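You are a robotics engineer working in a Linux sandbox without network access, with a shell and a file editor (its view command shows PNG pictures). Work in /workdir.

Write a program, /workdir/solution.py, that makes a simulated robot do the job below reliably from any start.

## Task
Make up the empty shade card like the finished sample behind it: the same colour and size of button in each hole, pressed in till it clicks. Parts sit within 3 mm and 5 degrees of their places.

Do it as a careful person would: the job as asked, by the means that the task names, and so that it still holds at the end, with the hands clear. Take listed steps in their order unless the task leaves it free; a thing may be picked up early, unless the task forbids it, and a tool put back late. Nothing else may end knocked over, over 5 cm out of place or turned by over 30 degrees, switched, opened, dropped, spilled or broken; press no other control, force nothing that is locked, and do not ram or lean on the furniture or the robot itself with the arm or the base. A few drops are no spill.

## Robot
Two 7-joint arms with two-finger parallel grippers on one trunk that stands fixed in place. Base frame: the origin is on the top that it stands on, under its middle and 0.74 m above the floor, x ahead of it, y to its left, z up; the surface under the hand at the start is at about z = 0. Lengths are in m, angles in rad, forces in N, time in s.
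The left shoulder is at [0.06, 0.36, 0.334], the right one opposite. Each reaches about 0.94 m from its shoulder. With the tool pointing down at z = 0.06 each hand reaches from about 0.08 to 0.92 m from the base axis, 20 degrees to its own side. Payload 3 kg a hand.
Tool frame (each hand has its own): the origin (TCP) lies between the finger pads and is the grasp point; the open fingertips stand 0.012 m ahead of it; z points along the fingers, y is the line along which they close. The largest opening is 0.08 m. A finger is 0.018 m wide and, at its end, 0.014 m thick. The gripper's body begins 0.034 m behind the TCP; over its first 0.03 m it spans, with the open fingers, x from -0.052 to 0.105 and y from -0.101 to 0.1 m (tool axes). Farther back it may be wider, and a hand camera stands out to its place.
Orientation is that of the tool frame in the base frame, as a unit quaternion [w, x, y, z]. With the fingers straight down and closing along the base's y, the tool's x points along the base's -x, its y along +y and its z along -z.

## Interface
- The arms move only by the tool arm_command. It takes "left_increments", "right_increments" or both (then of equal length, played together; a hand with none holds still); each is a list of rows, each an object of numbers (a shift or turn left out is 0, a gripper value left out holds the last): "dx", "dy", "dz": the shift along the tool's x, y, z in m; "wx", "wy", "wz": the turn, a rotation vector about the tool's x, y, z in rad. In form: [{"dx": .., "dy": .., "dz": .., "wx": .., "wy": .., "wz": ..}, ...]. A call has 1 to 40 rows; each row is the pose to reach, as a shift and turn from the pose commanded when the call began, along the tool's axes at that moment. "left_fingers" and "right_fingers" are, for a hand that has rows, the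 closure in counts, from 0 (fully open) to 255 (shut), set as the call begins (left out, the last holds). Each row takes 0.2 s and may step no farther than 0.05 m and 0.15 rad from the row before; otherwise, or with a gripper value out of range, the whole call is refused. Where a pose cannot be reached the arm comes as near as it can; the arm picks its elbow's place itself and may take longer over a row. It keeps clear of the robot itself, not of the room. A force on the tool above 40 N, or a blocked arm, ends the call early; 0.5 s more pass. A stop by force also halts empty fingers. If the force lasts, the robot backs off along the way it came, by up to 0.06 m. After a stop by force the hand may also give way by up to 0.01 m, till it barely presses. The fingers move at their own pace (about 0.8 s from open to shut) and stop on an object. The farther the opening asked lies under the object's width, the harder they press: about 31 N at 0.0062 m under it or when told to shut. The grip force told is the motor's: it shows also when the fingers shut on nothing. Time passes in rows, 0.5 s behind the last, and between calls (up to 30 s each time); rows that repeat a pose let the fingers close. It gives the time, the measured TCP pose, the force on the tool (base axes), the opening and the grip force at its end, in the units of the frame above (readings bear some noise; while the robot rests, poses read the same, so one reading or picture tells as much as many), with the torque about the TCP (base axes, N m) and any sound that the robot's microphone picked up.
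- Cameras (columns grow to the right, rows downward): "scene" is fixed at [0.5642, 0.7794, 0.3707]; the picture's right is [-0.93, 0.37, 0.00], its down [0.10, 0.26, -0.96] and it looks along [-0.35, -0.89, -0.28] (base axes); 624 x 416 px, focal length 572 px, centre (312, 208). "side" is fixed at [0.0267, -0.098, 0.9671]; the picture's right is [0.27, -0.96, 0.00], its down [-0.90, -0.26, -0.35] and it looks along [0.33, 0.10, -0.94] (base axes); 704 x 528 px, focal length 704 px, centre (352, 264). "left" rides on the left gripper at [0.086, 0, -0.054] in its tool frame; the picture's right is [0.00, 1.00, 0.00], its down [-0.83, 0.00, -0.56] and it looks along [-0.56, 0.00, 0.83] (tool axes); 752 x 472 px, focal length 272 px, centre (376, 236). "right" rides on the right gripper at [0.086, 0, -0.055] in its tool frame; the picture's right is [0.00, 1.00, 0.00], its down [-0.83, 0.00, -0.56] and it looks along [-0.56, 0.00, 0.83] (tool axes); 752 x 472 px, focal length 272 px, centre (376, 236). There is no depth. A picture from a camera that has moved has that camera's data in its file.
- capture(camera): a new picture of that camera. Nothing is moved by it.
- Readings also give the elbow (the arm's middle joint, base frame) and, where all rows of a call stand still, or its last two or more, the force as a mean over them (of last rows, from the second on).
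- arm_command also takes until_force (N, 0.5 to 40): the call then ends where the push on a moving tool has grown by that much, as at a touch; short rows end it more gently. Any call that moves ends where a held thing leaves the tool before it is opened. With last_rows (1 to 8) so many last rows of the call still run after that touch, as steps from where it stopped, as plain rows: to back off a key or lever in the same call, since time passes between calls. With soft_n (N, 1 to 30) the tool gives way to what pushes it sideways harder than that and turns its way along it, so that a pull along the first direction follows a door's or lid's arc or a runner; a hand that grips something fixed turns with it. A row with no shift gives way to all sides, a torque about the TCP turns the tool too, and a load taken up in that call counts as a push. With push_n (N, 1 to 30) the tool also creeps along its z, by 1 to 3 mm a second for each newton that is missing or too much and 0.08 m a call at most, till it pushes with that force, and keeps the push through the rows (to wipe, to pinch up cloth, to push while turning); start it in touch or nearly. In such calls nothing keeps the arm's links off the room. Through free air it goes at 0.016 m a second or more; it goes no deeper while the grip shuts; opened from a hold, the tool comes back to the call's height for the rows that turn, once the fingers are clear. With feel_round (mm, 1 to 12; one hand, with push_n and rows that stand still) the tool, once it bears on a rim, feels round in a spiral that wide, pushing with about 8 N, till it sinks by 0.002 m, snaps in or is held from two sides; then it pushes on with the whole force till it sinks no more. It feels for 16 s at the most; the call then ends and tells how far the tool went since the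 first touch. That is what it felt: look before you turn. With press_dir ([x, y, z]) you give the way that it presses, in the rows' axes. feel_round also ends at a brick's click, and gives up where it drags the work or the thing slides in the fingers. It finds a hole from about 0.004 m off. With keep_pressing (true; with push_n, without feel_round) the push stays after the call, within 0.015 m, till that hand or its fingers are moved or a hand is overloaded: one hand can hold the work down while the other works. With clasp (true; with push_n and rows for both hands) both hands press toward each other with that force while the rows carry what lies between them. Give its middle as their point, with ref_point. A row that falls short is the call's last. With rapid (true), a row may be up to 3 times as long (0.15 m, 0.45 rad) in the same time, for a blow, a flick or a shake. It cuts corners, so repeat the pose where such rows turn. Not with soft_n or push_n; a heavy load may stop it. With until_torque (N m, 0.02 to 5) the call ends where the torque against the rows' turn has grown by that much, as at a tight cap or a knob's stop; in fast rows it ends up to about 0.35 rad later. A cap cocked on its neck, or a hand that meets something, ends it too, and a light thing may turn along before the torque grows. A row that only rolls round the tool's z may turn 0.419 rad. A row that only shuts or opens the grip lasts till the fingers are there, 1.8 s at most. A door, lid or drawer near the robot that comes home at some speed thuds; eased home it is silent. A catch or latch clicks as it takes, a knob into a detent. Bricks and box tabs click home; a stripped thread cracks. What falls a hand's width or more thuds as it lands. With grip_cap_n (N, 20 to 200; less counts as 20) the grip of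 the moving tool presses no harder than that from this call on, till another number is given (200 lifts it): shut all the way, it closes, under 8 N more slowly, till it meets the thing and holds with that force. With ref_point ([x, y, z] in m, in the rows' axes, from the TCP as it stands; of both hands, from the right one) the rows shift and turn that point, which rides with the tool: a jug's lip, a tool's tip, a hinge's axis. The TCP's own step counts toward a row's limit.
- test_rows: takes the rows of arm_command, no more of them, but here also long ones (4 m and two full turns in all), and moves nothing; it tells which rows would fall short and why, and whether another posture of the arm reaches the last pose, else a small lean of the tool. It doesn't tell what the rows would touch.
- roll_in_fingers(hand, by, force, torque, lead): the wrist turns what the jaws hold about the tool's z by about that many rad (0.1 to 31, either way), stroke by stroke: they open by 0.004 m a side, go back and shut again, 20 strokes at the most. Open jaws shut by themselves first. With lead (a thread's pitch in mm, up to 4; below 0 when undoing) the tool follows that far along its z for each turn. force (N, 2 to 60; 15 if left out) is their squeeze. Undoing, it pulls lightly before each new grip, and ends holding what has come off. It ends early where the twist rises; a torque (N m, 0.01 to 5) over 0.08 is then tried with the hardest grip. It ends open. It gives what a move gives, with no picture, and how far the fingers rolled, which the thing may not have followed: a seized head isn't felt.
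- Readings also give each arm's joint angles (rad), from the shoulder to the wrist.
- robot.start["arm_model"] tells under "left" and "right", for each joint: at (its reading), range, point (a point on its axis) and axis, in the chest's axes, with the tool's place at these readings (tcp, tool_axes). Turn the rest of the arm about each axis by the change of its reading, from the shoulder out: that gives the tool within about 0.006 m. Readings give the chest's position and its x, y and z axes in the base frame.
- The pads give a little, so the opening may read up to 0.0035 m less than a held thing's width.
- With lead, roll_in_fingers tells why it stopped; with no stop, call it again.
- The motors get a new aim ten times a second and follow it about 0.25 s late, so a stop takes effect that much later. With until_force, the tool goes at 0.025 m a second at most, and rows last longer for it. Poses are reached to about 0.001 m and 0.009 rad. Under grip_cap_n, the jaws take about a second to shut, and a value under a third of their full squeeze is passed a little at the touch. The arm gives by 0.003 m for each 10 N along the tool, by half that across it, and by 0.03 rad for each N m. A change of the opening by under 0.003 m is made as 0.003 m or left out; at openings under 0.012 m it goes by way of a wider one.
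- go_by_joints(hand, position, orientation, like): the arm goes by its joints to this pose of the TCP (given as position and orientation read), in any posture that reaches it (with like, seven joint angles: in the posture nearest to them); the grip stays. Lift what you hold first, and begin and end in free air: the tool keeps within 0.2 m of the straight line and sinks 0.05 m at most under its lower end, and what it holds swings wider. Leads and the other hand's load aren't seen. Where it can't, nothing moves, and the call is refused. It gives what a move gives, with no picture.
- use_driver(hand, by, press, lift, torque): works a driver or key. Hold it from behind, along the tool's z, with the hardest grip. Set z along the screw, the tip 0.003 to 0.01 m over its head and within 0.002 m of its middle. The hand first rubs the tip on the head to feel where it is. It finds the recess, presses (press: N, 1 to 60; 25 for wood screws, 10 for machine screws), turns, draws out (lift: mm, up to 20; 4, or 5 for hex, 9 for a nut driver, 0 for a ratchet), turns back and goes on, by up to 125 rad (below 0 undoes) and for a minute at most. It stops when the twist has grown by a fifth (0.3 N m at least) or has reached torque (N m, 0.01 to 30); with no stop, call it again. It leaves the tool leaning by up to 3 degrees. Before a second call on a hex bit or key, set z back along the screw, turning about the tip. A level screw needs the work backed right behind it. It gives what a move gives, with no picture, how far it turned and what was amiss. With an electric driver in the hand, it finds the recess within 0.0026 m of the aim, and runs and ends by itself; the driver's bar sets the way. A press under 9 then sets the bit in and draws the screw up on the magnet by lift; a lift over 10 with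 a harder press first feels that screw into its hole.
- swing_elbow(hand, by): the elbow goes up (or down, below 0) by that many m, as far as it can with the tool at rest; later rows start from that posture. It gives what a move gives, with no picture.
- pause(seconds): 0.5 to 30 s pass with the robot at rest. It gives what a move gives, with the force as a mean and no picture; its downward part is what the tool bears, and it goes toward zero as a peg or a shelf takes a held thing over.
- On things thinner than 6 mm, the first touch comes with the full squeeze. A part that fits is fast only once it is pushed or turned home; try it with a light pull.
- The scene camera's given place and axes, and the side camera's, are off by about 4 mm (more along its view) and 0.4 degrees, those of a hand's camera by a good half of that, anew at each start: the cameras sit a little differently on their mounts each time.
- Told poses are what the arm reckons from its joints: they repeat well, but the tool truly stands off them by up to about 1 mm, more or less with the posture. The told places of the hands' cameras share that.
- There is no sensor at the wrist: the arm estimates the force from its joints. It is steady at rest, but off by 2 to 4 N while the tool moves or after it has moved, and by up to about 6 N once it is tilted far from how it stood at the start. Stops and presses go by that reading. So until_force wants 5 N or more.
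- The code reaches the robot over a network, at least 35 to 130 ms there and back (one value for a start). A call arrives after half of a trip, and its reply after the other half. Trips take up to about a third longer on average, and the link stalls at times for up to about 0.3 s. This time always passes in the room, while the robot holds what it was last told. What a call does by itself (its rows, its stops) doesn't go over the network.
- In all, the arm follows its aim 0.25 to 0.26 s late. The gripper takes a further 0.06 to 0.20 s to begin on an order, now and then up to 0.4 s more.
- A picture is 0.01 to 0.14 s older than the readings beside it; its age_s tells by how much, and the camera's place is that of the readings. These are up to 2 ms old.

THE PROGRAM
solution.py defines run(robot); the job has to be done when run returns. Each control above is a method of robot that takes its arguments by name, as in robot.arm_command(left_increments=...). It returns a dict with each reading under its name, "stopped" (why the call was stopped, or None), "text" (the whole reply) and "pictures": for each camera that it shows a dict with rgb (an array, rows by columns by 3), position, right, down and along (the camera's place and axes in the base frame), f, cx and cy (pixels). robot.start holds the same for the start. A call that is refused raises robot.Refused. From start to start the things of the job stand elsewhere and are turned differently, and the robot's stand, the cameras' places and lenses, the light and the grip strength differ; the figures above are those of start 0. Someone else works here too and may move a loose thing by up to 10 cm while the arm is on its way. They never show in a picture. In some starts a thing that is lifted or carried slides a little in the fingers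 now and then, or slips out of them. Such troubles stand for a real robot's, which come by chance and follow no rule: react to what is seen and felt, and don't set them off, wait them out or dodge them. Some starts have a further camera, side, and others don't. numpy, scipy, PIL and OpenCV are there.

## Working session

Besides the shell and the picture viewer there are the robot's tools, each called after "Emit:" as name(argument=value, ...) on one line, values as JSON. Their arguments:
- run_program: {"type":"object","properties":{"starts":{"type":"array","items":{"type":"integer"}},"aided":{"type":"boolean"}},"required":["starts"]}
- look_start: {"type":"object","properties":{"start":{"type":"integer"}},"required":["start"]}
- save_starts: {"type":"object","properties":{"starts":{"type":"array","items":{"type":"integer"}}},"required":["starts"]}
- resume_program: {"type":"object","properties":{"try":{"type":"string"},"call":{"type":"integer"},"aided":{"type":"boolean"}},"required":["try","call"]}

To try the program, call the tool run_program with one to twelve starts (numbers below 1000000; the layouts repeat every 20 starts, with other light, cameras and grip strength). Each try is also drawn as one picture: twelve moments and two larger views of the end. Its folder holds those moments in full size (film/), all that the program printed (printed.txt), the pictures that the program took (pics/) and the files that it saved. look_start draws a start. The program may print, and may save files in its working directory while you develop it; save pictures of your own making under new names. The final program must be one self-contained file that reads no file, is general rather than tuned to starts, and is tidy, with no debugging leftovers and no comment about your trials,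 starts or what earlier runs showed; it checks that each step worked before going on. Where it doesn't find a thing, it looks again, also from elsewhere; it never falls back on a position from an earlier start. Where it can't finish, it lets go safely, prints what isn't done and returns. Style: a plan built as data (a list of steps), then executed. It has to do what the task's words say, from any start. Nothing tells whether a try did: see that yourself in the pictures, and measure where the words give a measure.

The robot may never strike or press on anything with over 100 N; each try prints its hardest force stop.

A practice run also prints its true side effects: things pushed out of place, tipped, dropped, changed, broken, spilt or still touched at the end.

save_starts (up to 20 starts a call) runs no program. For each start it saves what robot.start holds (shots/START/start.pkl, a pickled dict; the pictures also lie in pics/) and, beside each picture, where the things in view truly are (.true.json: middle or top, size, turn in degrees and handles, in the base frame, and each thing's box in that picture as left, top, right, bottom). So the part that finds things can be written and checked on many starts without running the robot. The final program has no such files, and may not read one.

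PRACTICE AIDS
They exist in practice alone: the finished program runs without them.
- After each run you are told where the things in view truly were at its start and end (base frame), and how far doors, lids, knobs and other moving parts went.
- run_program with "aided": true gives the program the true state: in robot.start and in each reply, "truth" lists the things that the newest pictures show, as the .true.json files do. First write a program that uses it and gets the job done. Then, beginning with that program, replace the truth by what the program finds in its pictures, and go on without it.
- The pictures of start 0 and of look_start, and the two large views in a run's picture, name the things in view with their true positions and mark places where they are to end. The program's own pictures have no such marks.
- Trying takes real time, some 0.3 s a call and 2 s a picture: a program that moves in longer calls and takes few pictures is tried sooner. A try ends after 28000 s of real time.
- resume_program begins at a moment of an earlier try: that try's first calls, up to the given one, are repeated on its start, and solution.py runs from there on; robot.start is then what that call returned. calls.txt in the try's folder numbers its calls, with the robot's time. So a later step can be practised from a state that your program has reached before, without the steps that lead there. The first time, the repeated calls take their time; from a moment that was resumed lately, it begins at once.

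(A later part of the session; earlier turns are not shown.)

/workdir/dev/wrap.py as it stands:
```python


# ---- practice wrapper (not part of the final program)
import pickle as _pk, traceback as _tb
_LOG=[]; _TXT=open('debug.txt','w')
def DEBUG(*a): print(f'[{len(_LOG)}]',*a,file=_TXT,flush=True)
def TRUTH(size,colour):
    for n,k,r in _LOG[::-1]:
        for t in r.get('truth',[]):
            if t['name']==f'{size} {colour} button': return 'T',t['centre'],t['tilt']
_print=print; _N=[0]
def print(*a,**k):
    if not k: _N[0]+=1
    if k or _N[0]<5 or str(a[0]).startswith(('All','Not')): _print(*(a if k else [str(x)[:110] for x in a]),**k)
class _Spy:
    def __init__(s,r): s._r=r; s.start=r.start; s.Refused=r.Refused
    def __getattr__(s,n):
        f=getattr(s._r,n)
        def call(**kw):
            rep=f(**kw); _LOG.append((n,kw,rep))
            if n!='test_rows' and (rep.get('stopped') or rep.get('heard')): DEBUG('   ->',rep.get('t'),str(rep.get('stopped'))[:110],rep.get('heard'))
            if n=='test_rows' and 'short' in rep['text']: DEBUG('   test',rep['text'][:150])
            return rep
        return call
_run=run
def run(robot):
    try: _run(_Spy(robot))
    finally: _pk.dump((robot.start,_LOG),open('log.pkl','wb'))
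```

```bash
cd /workdir && sed -n 665,1165p solution.py
```

```text
# ------------------------------------------------------------------ moving

@dataclass
class Load:
    """A held button: its origin in tool axes, the lean that holds it upright, the grip's width."""
    colour: str
    size: str
    offset: np.ndarray
    lean: float
    width: float
    square: bool = True  # whether it is held well enough to go into a hole


def between(start, waypoints, step, turn_step):
    """Poses along straight lines through the waypoints, no farther apart than the steps."""
    poses = []
    for goal in waypoints:
        change = goal - start
        count = max(length(change[:3]) / step, length(change[3:]) / turn_step, 1)
        poses += list(np.linspace(start, goal, int(np.ceil(count)) + 1)[1:])
        start = goal
    return poses


def raised(pose, by):
    return pose + (0, 0, by, 0, 0)


def backed(pose, by):
    """A pose drawn back along its fingers."""
    return pose - np.r_[tool_axes(pose)[:, 2] * by, 0, 0]


def shifted(pose, ahead, aside):
    """A pose moved level, away from its camera and to the left of that."""
    return np.r_[to_base(pose[[0, 1, 3]], (ahead, aside)), pose[2:]]


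def pose_at(point, offset, yaw, lean):
    """The pose that brings the spot at offset in the tool to a point."""
    pose = np.r_[point, yaw, lean]
    return pose - np.r_[tool_axes(pose) @ offset, 0, 0]


def at_least(pose, z):
    return raised(pose, max(0.0, z - pose[2]))


class Arm:
    """One arm, moved by absolute poses."""

    def __init__(self, robot, name, sounds):
        self.robot, self.name, self.sounds = robot, name, sounds
        self.shoulder = SHOULDERS[name]
        self.side = np.sign(self.shoulder[1])
        self.mount = np.zeros(6)
        self.load = None
        self.note(robot.start)
        self.aim, self.aim_axes = self.position, self.axes
        self.pose = np.r_[self.position, bearing(-self.axes[:, 0]), 0.0]

    def note(self, reply):
        w, x, y, z = reply[f"{self.name}_orientation"]
        self.axes = Rotation.from_quat([x, y, z, w]).as_matrix()
        self.position = np.array(reply[f"{self.name}_position"])
        self.opening = reply[f"{self.name}_width"]
        self.squeeze = reply[f"{self.name}_gripper_force"]
        if reply.get("heard"):
            self.sounds.append(reply["heard"])

    def rows(self, poses):
        """Poses as a call's rows; a turn that passes half a circle carries on the same way round."""
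        rows, twist = [], np.zeros(3)
        for pose in poses:
            shift = (pose[:3] - self.aim) @ self.aim_axes
            before, twist = twist, Rotation.from_matrix(self.aim_axes.T @ tool_axes(pose)).as_rotvec()
            if length(twist - before) > np.pi:
                twist *= 1 - 2 * np.pi / length(twist)
            rows.append(dict(zip(("dx", "dy", "dz", "wx", "wy", "wz"), np.r_[shift, twist].tolist())))
        return {f"{self.name}_increments": rows}

    def can_follow(self, waypoints):
        """Whether all of a way is in reach; a lift-off need not be quite straight."""
        poses = between(self.pose, waypoints, 0.3, 0.8)
        try:
            short = re.search(r"short: row ([\d, ]+)", self.robot.test_rows(**self.rows(poses))["text"])
        except self.robot.Refused:
            return False
        missed = [poses[int(row) - 1] for row in re.findall(r"\d+", short[1])] if short else []
        return all(length(pose[:2] - self.pose[:2]) < 1e-6 and pose is not poses[-1] for pose in missed)

    def move(self, *waypoints, opening=None, step=0.04, **options):
        """Go through the waypoints; a stop ends the move. Returns the last reply."""
        if opening is not None:
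            closure = 255 * (1 - opening / FULL_OPENING)
            options[f"{self.name}_fingers"] = int(np.clip(round(closure), 0, 255))
        poses = between(self.pose, waypoints or [self.pose], step, 0.135)
        for first in range(0, len(poses), 22):
            part = poses[first:first + 22]
            reply = self.robot.arm_command(**self.rows(part), **options)
            self.note(reply)
            self.follow_aim(part, reply["stopped"])
            if reply["stopped"]:
                break
        return reply

    def follow_aim(self, poses, stopped):
        """Keep track of the commanded pose, which the next rows are counted from."""
        def twist_from(pose):
            return Rotation.from_matrix(tool_axes(pose).T @ self.axes).as_rotvec()

        goal = poses[-1]
        miss, twist = self.position - goal[:3], twist_from(goal)
        if stopped or length(miss) > 0.0025 or length(twist) > 0.025:
            reached = min([self.pose, *poses], key=lambda pose: length(twist_from(pose)))
            self.pose = np.r_[self.position, reached[3:]]
            self.aim, self.aim_axes = self.position, self.axes
        else:
            self.pose = goal
            self.aim = goal[:3] + 0.4 * miss
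            self.aim_axes = tool_axes(goal) @ Rotation.from_rotvec(0.4 * twist).as_matrix()

    def go(self, *waypoints, **options):
        """Move through free air, and make sure that the hand arrives."""
        reply = self.move(*waypoints, **options)
        if self.load and self.opening < self.load.width / 2:
            self.load = None
            raise Trouble("the button slipped out of the fingers")
        if not reply["stopped"] and length(self.position - waypoints[-1][:3]) > 0.003:
            reply = self.move(waypoints[-1])
        if reply["stopped"] or length(self.position - waypoints[-1][:3]) > 0.006:
            raise Trouble(f"the {self.name} hand did not arrive: {reply['stopped'] or 'fell short'}")

    def gripped_size(self):
        """The size of button that the fingers are shut on, or None."""
        size = nearest_size(self.opening + PAD_GIVE)
        fits = abs(self.opening + PAD_GIVE - SIZES[size]) < 0.002
        return size if fits and self.squeeze > 10 else None

    def let_go(self):
        self.load = None
        self.move(opening=max(self.opening + 0.0055, 0.014))

    def load_frame(self):
        """Origin and axes of the held button."""
        return (self.position + self.axes @ self.load.offset,
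                self.axes @ turn("Y", np.pi - self.load.lean))

    def look(self, leave_out=()):
        picture = self.robot.capture(camera=self.name)["pictures"][self.name]
        boxes = [*finger_boxes(self.opening), ((-0.03, -0.1, -0.042), (0.02, 0.1, -0.1))]
        in_the_way = [self.position + box_points(*box, 1.0) @ self.axes.T for box in boxes]
        if self.load:
            origin, axes = self.load_frame()
            in_the_way.append(origin + button_points(SIZES[self.load.size], True) @ axes.T)
        return View(picture, self.mount, [*in_the_way, *leave_out])


# ------------------------------------------------------------ the workplace

CRUISE, ABOVE_ALL = 0.06, 0.23
GRIP_HEIGHT = FINGERTIP + 0.001  # of the TCP over a button's origin
HUB = np.array([0.33, 0.0])
NEAREST, FARTHEST = 0.272, 0.77  # a hand's working range from its own shoulder
PILLARS = [(SHOULDERS["left"], 0.094), (SHOULDERS["right"], 0.094), (np.array([0.0, 0.005]), 0.08)]
TALL_GAP, LOW_GAP = 0.012, 0.001
ELBOW_ROOM = 0.075  # how far from tall things a hand can work freely
WIDEST_SWING = 2.3  # of the hand's yaw from the line to its shoulder
LEANS = np.arange(-0.3, 0.7, 0.15)
PLAY, TIGHT_PLAY = 0.014, 0.008  # how much wider than a button the fingers open


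def hand_at(pose, opening):
    return pose[:3] + hand_points(opening) @ tool_axes(pose).T


def toward_hub(pose, z):
    """A pose moved toward the open middle of the table, and up to z."""
    way = HUB - pose[:2]
    return at_least(pose + np.r_[way * min(1, 0.12 / (length(way) + 1e-6)), 0, 0, 0], z)


def dragged(slab, half, pin, shift):
    """Where a block or card trails to when the button at pin is drawn along by shift."""
    place, local, step = slab.copy(), to_local(slab, pin), shift / 6
    friction_radius = 0.645 * length(half)
    for count in range(1, 7):
        lever = to_base(place, local) - place[:2]
        place[2] += (lever[0] * step[1] - lever[1] * step[0]) / (lever @ lever + friction_radius ** 2)
        place[:2] += pin[:2] + count * step - to_base(place, local)
    return place


class Bench:
    """What is known of the things on the table, and the room that they leave."""

    def __init__(self):
        self.card = self.sample = None
        self.blocks = []
        self.stock = []
        self.wanted = {}
        self.filled = set()
        self.bare = np.zeros(TABLE.shape[:2], bool)

    def hole(self, cell):
        return lifted(to_base(self.card, CELLS[cell]), CARD_TOP)

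    def open_cells(self):
        return [cell for cell in self.wanted if cell not in self.filled]

    def slabs(self):
        """(place, half sides, height) of the blocks and the card."""
        blocks = [(place, BLOCK_HALF, BLOCK_TOP) for place in self.blocks]
        return blocks + ([] if self.card is None else [(self.card, CARD_HALF, CARD_TOP)])

    def slab_nearest(self, spot):
        return min(self.slabs(), key=lambda slab: outside(*slab[:2], spot))

    def buttons(self):
        """The loose buttons and those in the card."""
        return self.stock + [Button(colour, SIZES[size], self.hole(cell), measured=True)
                             for cell, (size, colour) in self.wanted.items() if cell in self.filled]

    def note(self, view):
        """Take in a view of the table; tells whether it showed the card."""
        self.note_blocks(view)
        self.bare |= bare_table(view)
        card = find_card(view)
        if card is not None:
            self.card = card
        return card is not None

    def note_stray(self, button):
        """Add a button found astray, trued to the way that it rests: propped, on its shank or its face."""
        ground, middle = self.ground(button.middle[None])[0], button.middle
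        propped = np.arctan2(SHANK, SIZES[button.size] / 2 - 0.002)
        if abs(button.tilt - propped) < 0.17:
            button.axis = turn("ZY", bearing(button.axis), propped)[:, 2]
            button.origin = middle - button.axis * HEAD / 2
        elif button.tilt < 0.37:
            z = min((SHANK, ground + SHANK, ground + PROUD / 2), key=lambda z: abs(z - button.origin[2]))
            button.origin, button.axis = lifted(middle[:2], z), UP
        elif button.tilt > 2.4:
            z = min((DOME, ground + DOME), key=lambda z: abs(z - button.origin[2]))
            button.origin, button.axis = lifted(middle[:2], z), -UP
        self.stock = [b for b in self.stock if length(b.middle - middle) > 0.015] + [button]

    def note_blocks(self, view):
        """Bring the blocks that a view shows, and the buttons in them, up to date."""
        def among(buttons, socket):
            return [button for button in buttons if length(button.origin[:2] - socket) < 0.009][:1]

        seen, known = standing_buttons(view, BLOCK_TOP), self.stock
        for block in find_blocks(view):
            if not view.shows(lifted(to_base(block, SOCKETS * 1.2), BLOCK_TOP)).all():
                continue
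            before = [b for b in self.blocks if length(b[:2] - block[:2]) < 0.16]
            self.stock = [button for button in self.stock
                          if all(outside(b, BLOCK_HALF, button.origin) > 0 for b in [block, *before])]
            self.blocks = [b for b in self.blocks if length(b[:2] - block[:2]) >= 0.16] + [block]
            for socket in to_base(block, SOCKETS):
                unclear = Button("unclear", SIZES["large"], lifted(socket, BLOCK_TOP))
                if among(seen, socket):
                    self.stock += among(seen, socket)
                elif socket_is_dark(view, socket):
                    self.stock.append(replace(unclear, colour="spare"))
                elif not socket_is_empty(view, socket):
                    self.stock += among(known, socket) or [unclear]

    def note_drag(self, pin, shift):
        """Move a block or the card, with its buttons, after the button at pin."""
        slab, half, _ = self.slab_nearest(pin)
        place = dragged(slab, half, pin, shift)
        for button in self.stock:
            if outside(slab, half, button.origin) < 0:
                button.origin = lifted(to_base(place, to_local(slab, button.origin)), button.origin[2])
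        slab[:] = place

    def button_for(self, cell):
        """The button in stock that is likeliest to be the one for a cell, or None."""
        size, colour = self.wanted[cell]
        matches = [b for b in self.stock if b.colour == colour and (b.size == size or not b.measured)]
        return min(matches, key=lambda b: abs(b.diameter - SIZES[size]), default=None)

    def lacking(self):
        """The colours of which fewer buttons are in stock than the open holes need."""
        needed = [self.wanted[cell][1] for cell in self.open_cells()]
        return Counter(needed) - Counter(button.colour for button in self.stock)

    def ground(self, points):
        """The height of the table, block or card under or right beside each point."""
        tops = [top * (outside(place, half, points) < 0.002) for place, half, top in self.slabs()]
        return np.max(tops, axis=0)

    def tall_gap(self, points):
        """The gaps between points and the sample or the robot's pillars."""
        gaps = [length(points[:, :2] - centre) - radius for centre, radius in PILLARS]
        if self.sample is None:
            gaps.append(points[:, 2] - SAMPLE_TOP)
        else:
            across, depth = to_local(self.sample, points).T
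            middle, axes = sample_face(self.sample)
            gaps.append(np.max([np.abs(across) - CARD_HALF[0], depth - SAMPLE_BACK,
                                SAMPLE_FRONT - depth, points[:, 2] - SAMPLE_TOP,
                                (points - middle) @ axes[:, 2] - DOME - 0.004], axis=0))
        return np.min(gaps, axis=0)

    def cramping(self, spots):
        """By how much the worst of some spots lacks elbow room; negative where all have it."""
        return ELBOW_ROOM - self.tall_gap(lifted(np.asarray(spots)[:, :2], 0.08)).min()

    def button_gap(self, points, apart_from):
        """The least gap between points and the buttons other than the one at a spot."""
        points = points[points[:, 2] < 0.045]
        gaps = [np.maximum(length(points[:, :2] - button.origin[:2]) - SIZES[button.size] / 2,
                           points[:, 2] - button.origin[2] - DOME)
                for button in self.buttons() if length(button.origin[:2] - apart_from[:2]) > 0.008]
        return np.min(gaps, initial=1.0)

    def cluttered(self, xy):
        """Which spots may hold things of unknown height."""
        index = np.clip(np.round((xy - TABLE[0, 0]) / TABLE_STEP).astype(int), 0, np.array(self.bare.shape) - 1)
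        known = self.bare[index[..., 0], index[..., 1]]
        for place, half, _ in self.slabs():
            known |= outside(place, half, xy) < 0.02
        return ~known

    def overhang(self, pose):
        """The share of the hand that is above things of unknown height."""
        return self.cluttered(hand_at(pose, FULL_OPENING)[:, :2]).mean()

    def awkwardness(self, arm, pose, opening, origin):
        """A cost for a pose of the hand at the button at origin; infinite without room."""
        radial = origin[:2] - arm.shoulder
        swing = abs(pose[3] - bearing(radial))
        if swing > WIDEST_SWING or not NEAREST < length(radial) < FARTHEST:
            return np.inf
        points = hand_at(pose, opening)
        tall, low = self.tall_gap(points).min(), self.button_gap(points, origin)
        over_clutter = points[self.cluttered(points[:, :2]), 2]
        if (tall < TALL_GAP or low < LOW_GAP or (points[:, 2] - self.ground(points)).min() < -0.002
                or (over_clutter < 0.045).sum() > 3):
            return np.inf
        return (0.5 * swing + 3 * abs(length(radial) - 0.42) + 40 * max(0, 0.04 - tall)
                + 150 * max(0, 0.007 - low) + 20 * len(over_clutter) / len(points))

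    def poses_for(self, arm, origin, offset, lean, opening):
        """(cost, pose) for the ways to bring a spot of the hand, at offset, to origin."""
        yaws = bearing(origin[:2] - arm.shoulder) + arm.side * np.arange(-2.1, 1.3, 0.15)
        poses = [pose_at(origin, offset, yaw, lean) for yaw in yaws]
        return cheapest_first((self.awkwardness(arm, pose, opening, origin), pose) for pose in poses)

    def toppled_grips(self, arm, button):
        """(cost, pose, upright lean, skew) for the ways to grip a tilted button across its head."""
        radial, found = bearing(button.origin[:2] - arm.shoulder), []
        opening = SIZES[button.size] + TIGHT_PLAY
        for side, skew, lean in product((0, np.pi), (0, 0.25, -0.25, 0.6, -0.6, 1.0, -1.0), LEANS):
            yaw = radial + wrap(bearing(button.axis) + side + skew - radial)
            pose = pose_at(button.middle, UP * (FINGERTIP - 0.0027), yaw, lean)
            cost = self.awkwardness(arm, pose, opening, button.origin)
            if cost < np.inf:
                points = hand_at(pose, opening)
                pose = raised(pose, max(0, 0.001 - (points[:, 2] - self.ground(points)).min()))
                upright = lean - np.arctan2(button.axis[:2] @ heading(yaw), button.axis[2])
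                found.append((cost + 6 * abs(skew) + 2 * abs(upright), pose, upright, skew))
        return cheapest_first(found)

    def open_spots(self, arm):
        """Spots of bare table within an arm's reach; first those where the hand can lean any way."""
        def room_in(free):
            distances = cv2.distanceTransform(np.pad(free, 1).astype(np.uint8), cv2.DIST_L2, 3)
            return distances[1:-1:30, 1:-1:30].ravel() * TABLE_STEP

        spots = TABLE[::30, ::30].reshape(-1, 2)
        room = room_in(self.bare & (self.ground(TABLE) == 0))
        headroom, reach = self.tall_gap(lifted(spots, 0.05)), np.abs(length(spots - arm.shoulder) - 0.5)
        costs = 0.1 * (length(spots - HUB) + reach) - 2 * np.minimum(room, 0.05) - np.minimum(headroom, 0.2)
        usable = (room > 0.018) & (headroom > 0.1) & (reach < 0.24) & (room_in(~self.cluttered(TABLE)) > 0.13)
        return spots[usable][costs[usable].argsort()]

    def drags(self, spots, shoulders):
        """(cost, handle, shift) for the ways to slide a block or the card to where spots on it have room.

        A handle is a spare button or one that has been pressed home.
        """
        slab, half, _ = self.slab_nearest(spots[0])
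        footprint = box_points(-half, half, 0.02)

        def roomy(place):
            there = to_base(place, to_local(slab, spots))
            reach = length(there[:, None] - shoulders)
            in_reach = ((reach > NEAREST + 0.01) & (reach < FARTHEST)).any(axis=1)
            return in_reach.all() and self.cramping(there) < -0.01

        def cost(pin, shift):
            place = dragged(slab, half, pin, shift)
            covered = to_base(place, footprint)
            if not roomy(place) or self.tall_gap(lifted(covered, 0.0)).min() < 0.005:
                return np.inf
            overlap = sum(max(0, 0.008 - outside(other, sides, covered).min())
                          for other, sides, _ in self.slabs() if other is not slab)
            return (length(shift) + 4 * overlap + 2 * self.cluttered(covered).mean()
                    + max(0, self.cramping([pin, pin + shift]) + 0.02))

        handles = [button for button in self.buttons() if outside(slab, half, button.origin) < 0
                   and (button.colour == "spare" or button not in self.stock)]
        if roomy(slab) or outside(slab, half, spots).max() > 0:
            return []
        shifts = [way * distance for way, distance in product(circle(24), np.arange(0.02, 0.11, 0.01))]
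        return cheapest_first(min(((cost(handle.origin[:2], shift), handle, shift) for shift in shifts),
                                  key=lambda option: option[0]) for handle in handles)

    def routes(self, arm, goal, opening):
        """Lists of waypoints to a goal that keep the hand clear, the shortest first."""
        def gap(pose):
            return self.tall_gap(hand_at(pose, opening)).min()

        start = arm.pose
        leave = [raised(start, 0.012), at_least(start, CRUISE)] if start[2] < CRUISE - 0.012 else []
        arrive = [at_least(goal, CRUISE), goal] if goal[2] < CRUISE - 0.005 else [goal]
        needed = min(TALL_GAP, gap(start)) - 0.002
        detours = [[toward_hub(start, z), toward_hub(goal, z)] for z in (CRUISE, 0.15, ABOVE_ALL)]
        for middle in ([], *detours, [at_least(start, ABOVE_ALL), at_least(goal, ABOVE_ALL)]):
            route = leave + middle + arrive
            if all(gap(pose) > needed for pose in between(start, route, 0.015, 0.12)):
                yield route


# ------------------------------------------------------------------ the job

HOVER = 0.034  # from this far short of its goal the camera sees past the fingers and their load
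OVERVIEWS = [(0.40, 0.13, 0.26, 0, 0.42), (0.34, 0.13, 0.26, 0, 0.55), (0.40, -0.13, 0.26, 0, 0.42),
             (0.34, -0.13, 0.26, 0, 0.55), (0.47, 0.0, 0.30, 0, 0.45), (0.36, 0.0, 0.34, 0, 0.5)]
SIDE_VIEWS = [(0.025, 0.055), (0.07, 0), (0.025, -0.055), (0, 0), (-0.02, 0.04), (-0.02, -0.04)]
PARKED = (0.42, 0.38, 0.56, 0, 0)
MEETING = np.array([0.42, 0.0, 0.36])
# Where to feel for a hole, in mm along and across the camera's view.
TRIES = [(0, 0), (-1.5, 0), (1.5, 0), (0, 1.3), (0, -1.3), (-3, 0), (3, 0), (-4.5, 0), (4.5, 0)]


def mirrored(pose, side):
    return np.array(pose) * (1, side, 1, side, 1)


class Job:
    """The actions that the plan is made of. Each raises Trouble where it did not work."""

    def __init__(self, robot):
        self.sounds = []
        self.arms = {name: Arm(robot, name, self.sounds) for name in SHOULDERS}
        self.bench = Bench()
        self.active = None
        self.drawn = []

    def name(self, cell):
        return "the {} {} button".format(*self.bench.wanted[cell])

    # Getting about

    def park(self, arm):
        if arm is self.active and (arm.pose[2] < ABOVE_ALL or arm.side * arm.pose[1] < 0):
            self.travel(arm, [np.r_[HUB + (0.04, arm.side * 0.1), ABOVE_ALL, 0.0, 0.0]])
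        arm.go(mirrored(PARKED, arm.side), opening=None if arm.load else FULL_OPENING)
        if arm is self.active:
            self.active = None

    def clear_hands(self):
        for arm in self.arms.values():
            self.park(arm)

    def engage(self, arm):
        """Give the table to one arm; the other waits high up at its own side."""
        if arm is not self.active:
            if self.active:
                self.park(self.active)
            self.active = arm
            arm.go(mirrored(OVERVIEWS[0], arm.side))

    def travel(self, arm, goals, hover=0.0, opening=None):
        """Go to hover at the first of the goals that can be reached, and return that goal."""
        self.engage(arm)
        for goal in goals[:8]:
            for route in islice(self.bench.routes(arm, backed(goal, hover), opening or arm.opening), 3):
                if arm.can_follow([*route, goal]):
                    if opening and arm.pose[2] < CRUISE - 0.012:
                        arm.go(route.pop(0))
                    arm.go(*route, opening=opening)
                    return goal
        if goals and arm.pose[2] < 0.1:
            for route in islice(self.bench.routes(arm, toward_hub(arm.pose, 0.15), arm.opening), 1):
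                arm.go(*route)
                return self.travel(arm, goals, hover, opening)
        raise OutOfReach(f"the {arm.name} hand finds no clear way")

    def change_cost(self, arm):
        return 0.0 if arm is self.active else 1.5

    # Looking

    def overviews(self, arm):
```

```bash
cd /workdir && sed -n 1165,1657p solution.py
```

```text
    def overviews(self, arm):
        """Views of the table, each from another spot, beginning on the side where the hand is."""
        self.engage(arm)
        side = np.copysign(1, arm.pose[1])
        for pose in OVERVIEWS:
            if length(arm.pose - mirrored(pose, side)) > 0.01:
                self.travel(arm, [mirrored(pose, side)], opening=None if arm.load else FULL_OPENING)
            yield arm.look()

    def survey(self, hand):
        """Find the card and the blocks; returns the view that showed the card."""
        for view in self.overviews(self.arms[hand]):
            if self.bench.note(view):
                return view
        raise Trouble("the empty card is not in sight")

    def take_stock(self):
        """Look on from other spots until enough buttons of each colour have been seen."""
        views = self.overviews(self.active)
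        while self.bench.lacking() and (view := next(views, None)):
            self.bench.note(view)

    def revisit(self, spot):
        """Look on from other spots until the block or card nearest to a spot has been seen anew."""
        before = self.bench.slab_nearest(spot)[0]
        for view in self.overviews(self.active):
            self.bench.note(view)
            if all(place is not before for place, _, _ in self.bench.slabs()):
                return

    def sample_views(self, arm):
        """Views that show the sample, each from another spot; its place is noted from each."""
        bench = self.bench
        for across, back in ((0, 0), (0.05, 0.02), (-0.05, 0.02), (0.14, 0.05), (-0.14, 0.05), (0, 0.04)):
            if bench.sample is None:
                pose = np.array([0.42 - back, bench.card[1] + across, ABOVE_ALL, 0.0, -0.3])
            else:
                pose = np.r_[to_base(bench.sample, (across, -0.075 - back)), 0.215,
                             bench.sample[2] + np.pi / 2, -0.35]
            self.travel(arm, [pose], opening=FULL_OPENING)
            view = arm.look()
            place = find_sample(view)
            if place is not None:
                bench.sample = place
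                yield view

    def locate_sample(self, hand):
        if not any(self.sample_views(self.arms[hand])):
            raise Trouble("the sample is not in sight")

    def read_sample(self, hand):
        """Read the sample until two views agree on each of its cells."""
        bench, readings = self.bench, []
        for view in self.sample_views(self.arms[hand]):
            readings += read_sample_cells(view, bench.sample).items()
            bench.wanted = dict(r for r in sorted(readings, key=readings.count) if readings.count(r) > 1)
            if len(bench.wanted) == len(CELLS):
                return
        raise Trouble("the sample could not be read")

    def calibrate(self, hand):
        """Find how the hand's camera sits, from views of the eyelets at several turns."""
        arm, bench = self.arms[hand], self.bench
        overview = self.survey(hand)
        middle = to_base(bench.card, CELLS.mean(axis=0))
        radial = middle - arm.shoulder
        middle = middle + radial / length(radial) * max(0.015, 0.33 - length(radial))
        views = []
        for swing, z in ((1.1, 0.10), (0.3, 0.07), (-0.6, 0.10)):
            yaw = bearing(radial) + arm.side * swing
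            self.travel(arm, [np.r_[middle + share * (HUB - middle), z + 0.05 * share, yaw, 0.0]
                              for share in (0, 0.5, 1)], opening=FULL_OPENING)
            views.append(arm.look())
        mount, card, misfit = fit_mount(views, bench.card)
        if misfit > 0.7 or length(mount[:3]) > 0.018 or length(mount[3:]) > 0.04:
            raise Trouble(f"the {hand} camera's views of the card do not agree")
        arm.mount, bench.card = mount, card
        bench.note_blocks(overview.set_mount(mount))

    def shows_filled(self, view, cell):
        top = self.bench.hole(cell) + lifted(circle(8) * 0.005, HEAD)
        return view.covers(view.masks[self.bench.wanted[cell][1]], top).mean() > 0.2

    def card_eyelets(self, view):
        """The open holes that a close view shows, if the card still lies where it did."""
        bench = self.bench
        eyelets = {c: xy for c, xy in find_eyelets(view, bench.card).items() if c not in bench.filled}
        agree = []
        for cell in range(len(CELLS)):
            hole = bench.hole(cell)
            if cell in bench.filled and view.shows_disc(hole + UP * HEAD, 0.007):
                agree.append(self.shows_filled(view, cell))
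            elif view.shows_disc(hole, 0.012) and length(hole - view.position) < 0.17:
                agree.append(cell in eyelets or cell in bench.filled)
        share = header_share(view, bench.card)
        if agree.count(False) > len(agree) // 6 or (share is not None and share < 0.15):
            return {}
        return eyelets

    def examine(self, colour, spot):
        """Look at a spot from close by and from several sides; the button there, or None."""
        bench, views = self.bench, []
        ways = cheapest_first((cost + self.change_cost(arm), arm, pose) for arm in self.arms.values()
                              for cost, pose in bench.poses_for(arm, spot, UP * 0.06, 0.0, FULL_OPENING))
        others = [button.origin + button_points(SIZES[button.size]) for button in bench.buttons()
                  if button.colour == colour and length(button.middle - spot) > 0.015]
        for _, arm, pose in ways[:1]:
            for shift in SIDE_VIEWS:
                with suppress(OutOfReach):
                    if len(views) < 3 and bench.overhang(shifted(pose, *shift)) < bench.overhang(pose) + 0.02:
                        self.travel(arm, [shifted(pose, *shift)], opening=FULL_OPENING)
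                        views.append(arm.look(leave_out=others))
        return fit_stray(views, colour, spot)

    def search(self, cell):
        """Look all over the table for a button that is not where it should be."""
        bench, colour = self.bench, self.bench.wanted[cell][1]
        explained, views = [button.middle for button in bench.stock if button.colour == colour], []
        for view in self.overviews(self.active):
            bench.note(view)
            in_card = [bench.hole(filled) + UP * HEAD / 2 for filled in bench.filled]
            spots = [spot for earlier in views for spot in low_patches(view, earlier, colour)
                     if not bench.cluttered(spot[:2] + circle(12) * 0.015).any()]
            for spot in sorted(spots, key=lambda spot: length(spot - bench.hole(cell))):
                if all(length(spot - other) > 0.015 for other in explained + in_card):
                    explained.append(spot)
                    button = self.examine(colour, spot)
                    if button:
                        return bench.note_stray(button)
            views.append(view)
        raise Trouble(f"{self.name(cell)} is not in sight")

    def inspect(self):
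        """Open the cells again in which no view shows a button of the right colour."""
        unseen = set(self.bench.filled)
        for view in self.overviews(self.active):
            if self.bench.note(view):
                unseen = {cell for cell in unseen if not self.shows_filled(view, cell)}
            if not unseen:
                return
        if unseen == self.bench.filled:
            raise Trouble("the card is not in sight")
        self.bench.filled -= unseen

    # Taking buttons

    def ways_to_take(self, button, cell=None):
        """(cost, arm, poses) for the arms that can take a standing button, and bring it to a cell."""
        bench, ways, width = self.bench, [], SIZES[button.size]
        for arm, lean in product(self.arms.values(), (0.0, -0.2)):
            offset = UP * (GRIP_HEIGHT + 0.009 * abs(lean))
            puts = takes = bench.poses_for(arm, button.origin, offset, lean, width + self.play(button))
            if takes and cell is not None:
                puts = bench.poses_for(arm, bench.hole(cell), offset, lean, width + 0.004)
            if puts:
                cost = takes[0][0] + puts[0][0] + 20 * abs(lean) + self.change_cost(arm)
                ways.append((cost, arm, [pose for _, pose in takes]))
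        return cheapest_first(ways)

    def play(self, button):
        return PLAY if button.origin[2] == BLOCK_TOP else TIGHT_PLAY

    def approach(self, button, cell=None):
        """Hover over a standing button and look at it; returns the pose that grips it."""
        for _, arm, poses in self.ways_to_take(button, cell):
            with suppress(OutOfReach):
                pose = self.travel(arm, poses, HOVER, SIZES[button.size] + self.play(button))
                break
        else:
            raise OutOfReach(f"the {button.colour} button is out of reach")
        seen = measure_button(arm.look(), button)
        if seen is None:
            self.bench.stock = [other for other in self.bench.stock if other is not button]
            self.revisit(button.origin)
            raise Trouble(f"the {button.colour} button is no longer where it was")
        shift = (seen[0] - button.origin) * (1, 1, 0)
        button.origin, button.diameter = button.origin + shift, seen[1]
        return pose + np.r_[shift, 0, 0]

    def grip(self, pose, opening):
        arm = self.active
        arm.go(at_least(pose, arm.pose[2] - 0.01), raised(pose, 0.018), opening=opening)
        arm.go(pose, until_force=12)
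        arm.move(opening=0.0)

    def grip_standing(self, button, pose):
        """Shut the fingers on a standing button, which also tells its size for sure."""
        self.grip(pose, SIZES[button.size] + self.play(button))
        size = self.active.gripped_size()
        if size is None:
            self.active.let_go()
            raise Trouble(f"the fingers did not close on the {button.colour} button")
        button.diameter, button.measured = SIZES[size], True

    def fetch(self, cell, button):
        """Take a standing button, if it turns out to be the one for the cell."""
        bench = self.bench
        try:
            pose = self.approach(button, cell)
        except OutOfReach:
            shoulders = [s for s in SHOULDERS.values() if length(bench.hole(cell)[:2] - s) > NEAREST]
            if self.make_room([button.origin], shoulders):
                return
            raise
        if button is bench.button_for(cell):
            arm = self.active
            bench.stock.remove(button)
            self.grip_standing(button, pose)
            if button.kind == bench.wanted[cell]:
                offset = (button.origin - arm.position) @ arm.axes * (1, 0, 1)
                arm.load = Load(button.colour, button.size, offset, pose[4], arm.opening)
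            else:
                arm.let_go()
                bench.stock.append(button)

    def fetch_toppled(self, cell, button):
        """Take a button that lies tilted or on its edge, leaning the hand to suit."""
        bench, size, ways = self.bench, self.bench.wanted[cell][0], []
        for arm in self.arms.values():
            for cost, pose, upright, skew in bench.toppled_grips(arm, button)[:10]:
                offset = (button.origin - pose[:3]) @ tool_axes(pose) * (1, 0, 1)
                square = (abs(skew) < 0.3 and abs(upright) < 0.35 and bool(
                    bench.poses_for(arm, bench.hole(cell), offset, upright, SIZES[size] + 0.004)))
                load = Load(button.colour, size, offset, upright, 0.0, square)
                ways.append((cost + self.change_cost(arm) + 4 * (not square), arm, pose, load))
        bench.stock.remove(button)
        for _, arm, pose, load in cheapest_first(ways):
            with suppress(OutOfReach):
                self.travel(arm, [pose], HOVER, SIZES[size] + TIGHT_PLAY)
                self.grip(pose, SIZES[size] + TIGHT_PLAY)
                load.square &= arm.gripped_size() == size
                return self.take_up(load)
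        raise OutOfReach(f"there is no room to grip {self.name(cell)}")

    def fetch_upturned(self, cell, button):
        """Take a button that lies on its face by the shank, and pass it to the other hand."""
        offset, opening = UP * (FINGERTIP + 0.0015), 2 * SHANK_RADIUS + TIGHT_PLAY
        ways = cheapest_first((cost + self.change_cost(arm), arm, pose) for arm in self.arms.values()
                              for cost, pose in self.bench.poses_for(arm, button.origin, offset, 0.0, opening))
        self.bench.stock.remove(button)
        if not ways:
            raise OutOfReach(f"there is no room to grip {self.name(cell)}")
        giver = ways[0][1]
        self.grip(self.travel(giver, [pose for _, arm, pose in ways if arm is giver], HOVER, opening), opening)
        self.take_up(Load(button.colour, self.bench.wanted[cell][0], offset, np.pi, 0.0, square=False))
        self.hand_over()

    def take_up(self, load):
        arm = self.active
        if arm.opening < 0.002 or arm.squeeze < 10:
            arm.let_go()
            raise Trouble(f"the fingers missed the {load.colour} button")
        arm.load = replace(load, width=arm.opening)

    def hand_over(self):
        """The hands meet tip to tip, and the free one takes the button by its head."""
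        giver, load = self.active, self.active.load
        taker = next(arm for arm in self.arms.values() if arm is not giver)
        offset = UP * (GRIP_HEIGHT + 0.0005)
        self.travel(giver, [mirrored(OVERVIEWS[0], giver.side)])
        self.travel(giver, [pose_at(MEETING, load.offset, giver.side * np.pi / 2, np.pi / 2)])
        pose = pose_at(giver.load_frame()[0], offset, taker.side * np.pi / 2, np.pi / 2)
        try:
            taker.go(backed(pose, 0.12), backed(pose, 0.025), opening=SIZES[load.size] + PLAY)
            taker.go(pose, until_force=12)
            taker.move(opening=0.0)
            if taker.gripped_size() != load.size:
                raise Trouble(f"the {taker.name} hand did not get hold of the {load.colour} button")
            taker.load, self.active = Load(load.colour, load.size, offset, 0.0, taker.opening), taker
        finally:
            idle = giver if self.active is taker else taker
            idle.let_go()
            idle.move(backed(idle.pose, 0.1))
            self.park(idle)
        self.travel(taker, [mirrored(OVERVIEWS[0], taker.side)])

    # Blocks or a card that lie too close to the robot or the sample

    def draw(self, handle, shift):
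        """Slide a block or the card by a button in it; returns where that came to, and how far it went."""
        pose = self.approach(handle)
        self.grip_standing(handle, pose)
        arm, start, pin = self.active, self.active.position, handle.origin
        for _ in range(4):
            if not arm.move(pose + np.r_[shift, 0.001, 0, 0], step=0.005, until_force=12)["stopped"]:
                break
        arm.let_go()
        moved = (arm.position - start)[:2]
        self.bench.note_drag(pin, moved)
        return pin + lifted(moved, 0.0), moved

    def make_room(self, spots, shoulders):
        """Slide what some spots are on to where a hand has room; tells whether there was a way to."""
        for _, handle, shift in self.bench.drags(spots, shoulders):
            try:
                self.drawn.append(self.draw(handle, shift))
            except OutOfReach:
                continue
            self.revisit(self.drawn[-1][0])
            return True
        return False

    def put_things_back(self):
        while self.drawn:
            spot, shift = self.drawn[-1]
            handles = [button for button in self.bench.buttons() if length(button.origin - spot) < 0.015]
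            if not handles:
                self.revisit(spot)
                raise Trouble("what was slid aside is no longer where it was left")
            spot, moved = self.draw(handles[0], -shift)
            self.drawn[-1] = (spot, shift + moved)
            if length(shift + moved) > 0.008:
                raise Trouble("what was slid aside did not go all the way back")
            self.drawn.pop()

    # Putting buttons in

    def set_down(self):
        """Lay the held button on open table, as nearly upright as the hand can lean."""
        arm, load = self.active, self.active.load
        lean = np.clip(load.lean, LEANS[0], LEANS[-1])
        shape = button_points(SIZES[load.size], shank=True) @ turn("Y", lean - load.lean).T
        for spot in self.bench.open_spots(arm)[:25]:
            origin = lifted(spot, 0.001 - shape[:, 2].min())
            poses = self.bench.poses_for(arm, origin, load.offset, lean, SIZES[load.size] + TIGHT_PLAY)
            with suppress(OutOfReach):
                pose = self.travel(arm, [pose for _, pose in poses], hover=0.012)
                arm.move(pose, step=0.002, until_force=6)
                return arm.let_go()
        raise OutOfReach("there is no open spot to lay the button down")

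    def measure_load(self, view):
        """See where the button now sits in the fingers; a marked change is a slide downward."""
        arm, load = self.active, self.active.load
        origin, axes = arm.load_frame()
        _, pixel = match_rims(view, origin, axes, SIZES[load.size], (4, 16))
        ray = view.ray(pixel)
        below = view.position + ray * ((origin - view.position) @ axes[:, 0]) / (ray @ axes[:, 0])
        slide = below[2] - origin[2]
        seen = view.at_height(pixel, origin[2] + slide * (1.0 if slide < -0.0025 else 0.25))
        load.offset = (seen - arm.position) @ arm.axes

    def line_up(self, cell):
        """Carry the button over its hole and look at both; returns the pose that seats it."""
        arm, bench, load = self.active, self.bench, self.active.load
        poses = bench.poses_for(arm, bench.hole(cell), load.offset, load.lean, SIZES[load.size] + 0.004)
        try:
            pose = self.travel(arm, [pose for _, pose in poses], HOVER)
        except OutOfReach:
            load.square = False
            raise
        view = arm.look()
        eyelets = self.card_eyelets(view)
        if cell not in eyelets:
            self.survey(arm.name)
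            raise Trouble("the card is no longer where it was")
        bench.card[:2] += eyelets[cell] - bench.hole(cell)[:2]
        self.measure_load(view)
        return np.r_[bench.hole(cell) - arm.axes @ load.offset, pose[3:]]

    def snapped(self):
        return any("snap" in sound for sound in self.sounds)

    def insert(self, cell):
        """Feel the held button's shank into its hole, press, and let go."""
        arm, bench, load = self.active, self.bench, self.active.load
        home, clear = self.line_up(cell), SHANK + 0.004
        self.sounds.clear()
        for ahead, aside in np.array(TRIES) / 1000:
            aim = shifted(home, ahead, aside)
            arm.go(at_least(arm.pose, home[2] + clear), raised(aim, clear))
            arm.move(raised(aim, -0.006), step=0.002, until_force=9)
            height = arm.position[2] - home[2]
            if self.snapped() or -0.0045 < height < 0.003:
                break
        else:
            load.square = False
            raise Trouble(f"{self.name(cell)} does not go into its hole")
        arm.let_go()
        if self.snapped():
            bench.filled.add(cell)
        else:
            bench.stock.append(Button(load.colour, SIZES[load.size], bench.hole(cell) + UP * PROUD, True))

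    def press_home(self, cell, button):
        """Press the button that stands in its hole with the shut fingers, till it snaps."""
        top = raised(self.approach(button), DOME)
        arm = self.active
        arm.go(raised(top, 0.005), raised(top, 0.005), opening=0.001)
        for force in (12, 22):
            arm.move(raised(top, -0.012), step=0.002, until_force=force)
            if self.snapped():
                self.bench.stock.remove(button)
                return self.bench.filled.add(cell)
        self.bench.stock.remove(button)
        raise Trouble(f"{self.name(cell)} did not click")

    def fill(self, cell):
        """Get a cell's button home, from wherever and however it lies now."""
        bench = self.bench
        size, colour = bench.wanted[cell]
        if bench.cramping([bench.hole(cell)]) > 0 and not self.active.load:
            self.make_room([bench.hole(other) for other in bench.open_cells()], list(SHOULDERS.values()))
        for _ in range(12):
            button, load = bench.button_for(cell), self.active.load
            if load and load.square and (load.size, load.colour) == (size, colour):
                self.insert(cell)
            elif load:
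                self.set_down()
            elif button is None or (button.size != size and colour in bench.lacking()):
                self.search(cell)
            elif button.tilt == np.pi:
                self.fetch_upturned(cell, button)
            elif button.tilt > 0:
                self.fetch_toppled(cell, button)
            elif length(button.origin - bench.hole(cell)) < 0.004:
                self.press_home(cell, button)
            else:
                self.fetch(cell, button)
            if cell in bench.filled:
                return self.sounds.clear()
        raise Trouble(f"{self.name(cell)} is still not in")

    def empty_hand(self):
        """Lay down a button that is still held; where no open spot is found, right below the hand."""
        arm = self.active
        if arm and arm.load:
            try:
                self.set_down()
            except OutOfReach:
                arm.move(raised(arm.pose, FINGERTIP - arm.pose[2]), step=0.004, until_force=6)
                arm.let_go()


# ----------------------------------------------------------------- the plan

@dataclass
class Step:
    """An action of the Job, by name, and how often to try it."""
    action: str
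    arguments: tuple = ()
    tries: int = 4


PREPARATION = [
    Step("clear_hands"),
    Step("survey", ("right",)),
    Step("locate_sample", ("right",)),
    Step("calibrate", ("right",)),
    Step("read_sample", ("right",)),
    Step("calibrate", ("left",)),
    Step("take_stock"),
]
ROUNDS = 2


def work_plan(job):
    """The steps for the open holes: by hand, large buttons first, the hard-to-reach last."""
    def rank(cell):
        button = job.bench.button_for(cell)
        ways = job.ways_to_take(button, cell) if button else []
        easy = ways and job.bench.cramping([job.bench.hole(cell)]) <= 0
        return (job.change_cost(ways[0][1]) if easy else np.inf), -SIZES[job.bench.wanted[cell][0]]

    plan = []
    for cell in sorted(job.bench.open_cells(), key=rank):
        plan += [Step("fill", (cell,), tries=6), Step("empty_hand")]
    return plan + [Step("put_things_back"), Step("inspect")]


def carry_out(job, step, refused):
    """Try a step until it works; tells whether it did."""
    for _ in range(step.tries):
        try:
            getattr(job, step.action)(*step.arguments)
            return True
        except (Trouble, refused) as trouble:
            print(f"{step.action}: {trouble}")
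    return False


def run(robot):
    job = Job(robot)
    prepared = all(carry_out(job, step, robot.Refused) for step in PREPARATION)
    for _ in range(ROUNDS):
        if prepared and job.bench.open_cells():
            for step in work_plan(job):
                carry_out(job, step, robot.Refused)
    carry_out(job, Step("clear_hands"), robot.Refused)
    missing = [job.name(cell) for cell in job.bench.open_cells()] if prepared else ["any button"]
    print("Not pressed in: " + ", ".join(missing) if missing else "All twelve buttons clicked home.")
    if job.drawn:
        print("Not put back: a block or card that was slid aside.")
```

```bash
cd /workdir && awk '{printf "%s:%s:%s ", $1,$2,substr($4,1,4)} END{print ""}' runs/029_start5045/calls.txt; ls runs/029_start5045/pics | grep png | tr '\n' ' '; cat dev/build.sh dev/final.sh
```

```text
1:2.8:arm_ 2:5.3:arm_ 3:8.1:arm_ 4:8.3:capt 5:9.1:test 6:10.9:arm_ 7:11.1:capt 8:11.4:test 9:13.4:arm_ 10:13.6:capt 11:14.3:test 12:16.4:arm_ 13:16.5:capt 14:16.7:test 15:18.6:arm_ 16:18.8:capt 17:19.0:test 18:21.0:arm_ 19:21.2:capt 20:21.9:test 21:25.2:arm_ 22:25.4:capt 23:25.6:test 24:26.7:arm_ 25:26.9:capt 26:27.2:test 27:28.4:arm_ 28:31.3:arm_ 29:34.1:arm_ 30:34.3:capt 31:35.0:test 32:37.4:arm_ 33:37.6:capt 34:37.8:test 35:39.6:arm_ 36:39.8:capt 37:39.9:test 38:42.0:arm_ 39:42.1:capt 40:42.9:test 41:46.3:arm_ 42:46.5:capt 43:47.3:test 44:48.3:arm_ 45:48.5:capt 46:49.1:test 47:51.4:arm_ 48:51.5:capt 49:52.4:test 50:53.4:arm_ 51:53.6:capt 52:56.7:test 53:59.0:arm_ 54:59.2:capt 55:60.3:arm_ 56:61.7:arm_ 57:63.0:arm_ 58:63.2:test 59:65.0:arm_ 60:65.2:capt 61:66.4:arm_ 62:68.7:arm_ 63:70.0:arm_ 64:70.3:test 65:71.2:arm_ 66:73.7:arm_ 67:73.9:capt 68:75.0:arm_ 69:76.4:arm_ 70:77.7:arm_ 71:77.9:test 72:80.0:arm_ 73:80.1:capt 74:81.3:arm_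 75:83.7:arm_ 76:85.0:arm_ 77:85.4:test 78:86.3:arm_ 79:90.7:arm_ 80:91.1:test 81:92.3:arm_ 82:92.4:capt 83:93.6:arm_ 84:95.0:arm_ 85:96.3:arm_ 86:96.5:test 87:102.4:arm_ 88:102.6:capt 89:103.7:arm_ 90:106.1:arm_ 91:107.4:arm_ 92:107.8:test 93:108.6:arm_ 94:111.4:arm_ 95:111.6:capt 96:112.7:arm_ 97:114.1:arm_ 98:115.5:arm_ 99:115.6:test 100:117.7:arm_ 101:117.9:capt 102:119.0:arm_ 103:121.4:arm_ 104:123.0:arm_ 105:123.4:test 106:124.2:arm_ 107:126.1:arm_ 108:126.2:capt 109:127.4:arm_ 110:128.8:arm_ 111:130.1:arm_ 112:130.3:test 113:133.0:arm_ 114:133.2:capt 115:134.4:arm_ 116:136.7:arm_ 117:138.0:arm_ 118:138.4:test 119:139.2:arm_ 120:142.0:arm_ 121:142.2:capt 122:143.3:arm_ 123:144.7:arm_ 124:146.1:arm_ 125:146.3:test 126:149.1:arm_ 127:149.3:capt 128:150.5:arm_ 129:152.9:arm_ 130:154.3:arm_ 131:154.9:test 132:155.7:arm_ 133:157.9:arm_ 134:158.1:capt 135:159.2:arm_ 136:160.6:arm_ 137:161.9:arm_ 138:162.1:test 139:164.8:arm_ 140:165.0:capt 141:166.2:arm_ 142:168.1:arm_ 143:169.1:arm_ 144:171.5:arm_ 145:172.8:arm_ 146:173.4:test 147:174.5:arm_ 148:176.6:arm_ 149:176.7:capt 150:177.9:arm_ 151:179.2:arm_ 152:180.6:arm_ 153:180.8:test 154:182.9:arm_ 155:183.0:capt 156:184.2:arm_ 157:186.7:arm_ 158:188.1:arm_ 159:188.4:test 160:191.3:arm_ 161:194.2:arm_ 162:197.6:arm_ 163:197.8:test 164:200.9:arm_ 165:201.1:capt 166:203.0:arm_ 167:204.4:arm_ 168:205.8:arm_ 169:206.0:test 170:209.4:arm_ 171:209.5:capt 172:210.7:arm_ 173:213.1:arm_ 174:214.4:arm_ 175:214.8:test 176:215.7:arm_ 177:218.1:arm_ 178:218.3:capt 179:219.4:arm_ 180:220.8:arm_ 181:222.2:arm_ 182:222.4:test 183:225.1:arm_ 184:225.2:capt 185:226.5:arm_ 186:228.7:arm_ 187:230.1:arm_ 188:230.5:test 189:231.3:arm_ 190:233.6:arm_ 191:233.8:capt 192:234.9:arm_ 193:236.3:arm_ 194:237.7:arm_ 195:237.9:test 196:242.3:arm_ 197:242.5:capt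 198:243.8:arm_ 199:246.1:arm_ 200:247.4:arm_ 201:247.9:test 202:248.8:arm_ 203:250.8:arm_ 204:251.0:capt 205:252.2:arm_ 206:253.6:arm_ 207:254.4:arm_ 208:254.7:test 209:257.1:arm_ 210:257.2:capt 211:258.5:arm_ 212:260.9:arm_ 213:262.3:arm_ 214:262.4:test 215:263.3:arm_ 216:265.8:arm_ 217:265.9:capt 218:267.8:arm_ 219:270.6:arm_ 
000_left.png 000_right.png 000_scene.png 000_side.png 005_right.png 009_right.png 012_right.png 016_right.png 019_right.png 022_right.png 026_right.png 029_right.png 036_left.png 039_left.png 043_left.png 046_left.png 050_left.png 053_left.png 057_left.png 060_left.png 064_left.png 071_left.png 080_left.png 087_left.png 098_left.png 106_left.png 114_left.png 121_left.png 129_left.png 136_left.png 144_left.png 151_left.png 159_left.png 166_left.png 176_left.png 182_left.png 194_right.png 201_right.png 209_right.png 215_right.png 223_right.png 230_right.png 237_right.png 244_right.png 251_right.png #!/bin/sh
cd /workdir; cat src/[a-z]_*.py dev/wrap.py $1 > solution.py; python3 -m py_compile solution.py
#!/bin/sh
cd /workdir; cat src/[a-z]_*.py | grep -v '^ *DEBUG(' > solution.py; python3 -m py_compile solution.py; grep -n -E "DEBUG|TRUTH|truth|open\(" solution.py; wc -l solution.py; awk 'length>112' solution.py | wc -l
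```

```bash
cd /workdir && python3 - <<'E'
import json,glob,numpy as np
for f in sorted(glob.glob('runs/029_start5045/pics/*.json')):
    if 'true' in f: continue
    d=json.load(open(f))
    if 'position' not in d: print(f,d.keys()); continue
    p=np.array(d['position']);al=np.array(d['along']);dn=np.array(d['down'])
    z=0.83*al-0.56*dn; x=-0.56*al-0.83*dn
    tcp=p-0.086*x+0.054*z
    print(f[-16:],tcp.round(3),'yaw',round(float(np.degrees(np.arctan2(-x[1],-x[0])))),'lean',round(float(np.degrees(np.arccos(min(1,-z[2]/np.linalg.norm(z)))))))
E
grep -l "blocked" runs/*/printed.txt; grep -h "blocked" runs/*/printed.txt | cut -c1-200 | sort | uniq -c
```

```text
cs/000_left.json [0.475 0.103 0.253] yaw 0 lean 0
s/000_right.json [ 0.522 -0.325  0.246] yaw 0 lean 0
s/000_scene.json [ 0.444 -0.748  0.376] yaw 106 lean 101
cs/000_side.json [0.164 0.55  0.58 ] yaw 99 lean 83
s/005_right.json [ 0.401 -0.129  0.26 ] yaw 0 lean 24
s/009_right.json [ 0.421 -0.071  0.231] yaw 0 lean 17
s/012_right.json [ 0.401 -0.129  0.26 ] yaw 0 lean 24
s/016_right.json [ 0.254 -0.064  0.101] yaw -6 lean 0
s/019_right.json [ 0.255 -0.064  0.07 ] yaw 40 lean 0
s/022_right.json [ 0.254 -0.064  0.101] yaw 91 lean 0
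s/026_right.json [ 0.444 -0.047  0.217] yaw -7 lean 20
s/029_right.json [ 0.417 -0.094  0.216] yaw -7 lean 20
cs/036_left.json [0.401 0.13  0.26 ] yaw 0 lean 24
cs/039_left.json [ 0.254 -0.092  0.1  ] yaw -4 lean 0
cs/043_left.json [ 0.253 -0.093  0.071] yaw -50 lean 0
cs/046_left.json [ 0.252 -0.093  0.1  ] yaw -101 lean 0
cs/050_left.json [ 0.402 -0.13   0.26 ] yaw 0 lean 24
cs/053_left.json [ 0.341 -0.13   0.261] yaw 0 lean 31
cs/057_left.json [0.403 0.131 0.261] yaw 0 lean 24
cs/060_left.json [0.341 0.13  0.26 ] yaw 0 lean 31
cs/064_left.json [0.265 0.115 0.06 ] yaw -51 lean 0
cs/071_left.json [ 0.201 -0.005  0.062] yaw -43 lean 0
cs/080_left.json [ 0.33  -0.298  0.06 ] yaw -68 lean 0
cs/087_left.json [ 0.202 -0.15   0.062] yaw -75 lean 0
cs/098_left.json [0.154 0.093 0.06 ] yaw -139 lean 0
cs/106_left.json [ 0.248 -0.007  0.061] yaw -55 lean 0
cs/114_left.json [ 0.267 -0.247  0.058] yaw -63 lean 0
cs/121_left.json [ 0.248 -0.055  0.061] yaw -66 lean 0
cs/129_left.json [0.321 0.125 0.061] yaw -42 lean 0
cs/136_left.json [ 0.248 -0.104  0.062] yaw -68 lean 0
cs/144_left.json [ 0.273 -0.305  0.06 ] yaw -124 lean 0
cs/151_left.json [ 0.295 -0.056  0.062] yaw -60 lean 0
cs/159_left.json [0.309 0.183 0.06 ] yaw -35 lean 0
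cs/166_left.json [ 0.296 -0.104  0.062] yaw -63 lean 0
cs/176_left.json [ 0.385 -0.292  0.06 ] yaw -63 lean 0
cs/182_left.json [ 0.295 -0.152  0.062] yaw -65 lean 0
s/194_right.json [0.141 0.151 0.059] yaw 89 lean 0
s/201_right.json [ 0.2   -0.053  0.061] yaw 126 lean 0
s/209_right.json [0.253 0.174 0.061] yaw 70 lean 0
s/215_right.json [ 0.201 -0.1    0.062] yaw 53 lean 0
s/223_right.json [0.2   0.163 0.061] yaw 75 lean 0
s/230_right.json [ 0.247 -0.149  0.061] yaw 49 lean 0
s/237_right.json [ 0.435 -0.226  0.059] yaw 19 lean 0
s/244_right.json [ 0.295 -0.004  0.061] yaw 57 lean 0
s/251_right.json [ 0.401 -0.129  0.26 ] yaw 0 lean 24
runs/025_start302/printed.txt
runs/029_start5045/printed.txt
      1 fill: the left hand did not arrive: stopped in row 17 (left hand): the arm was blocked (arm near the robot's body); the commanded pose is now the measured one
      1 fill: the left hand did not arrive: stopped in row 4 (left hand): the arm was blocked (arm near the robot's bo
```

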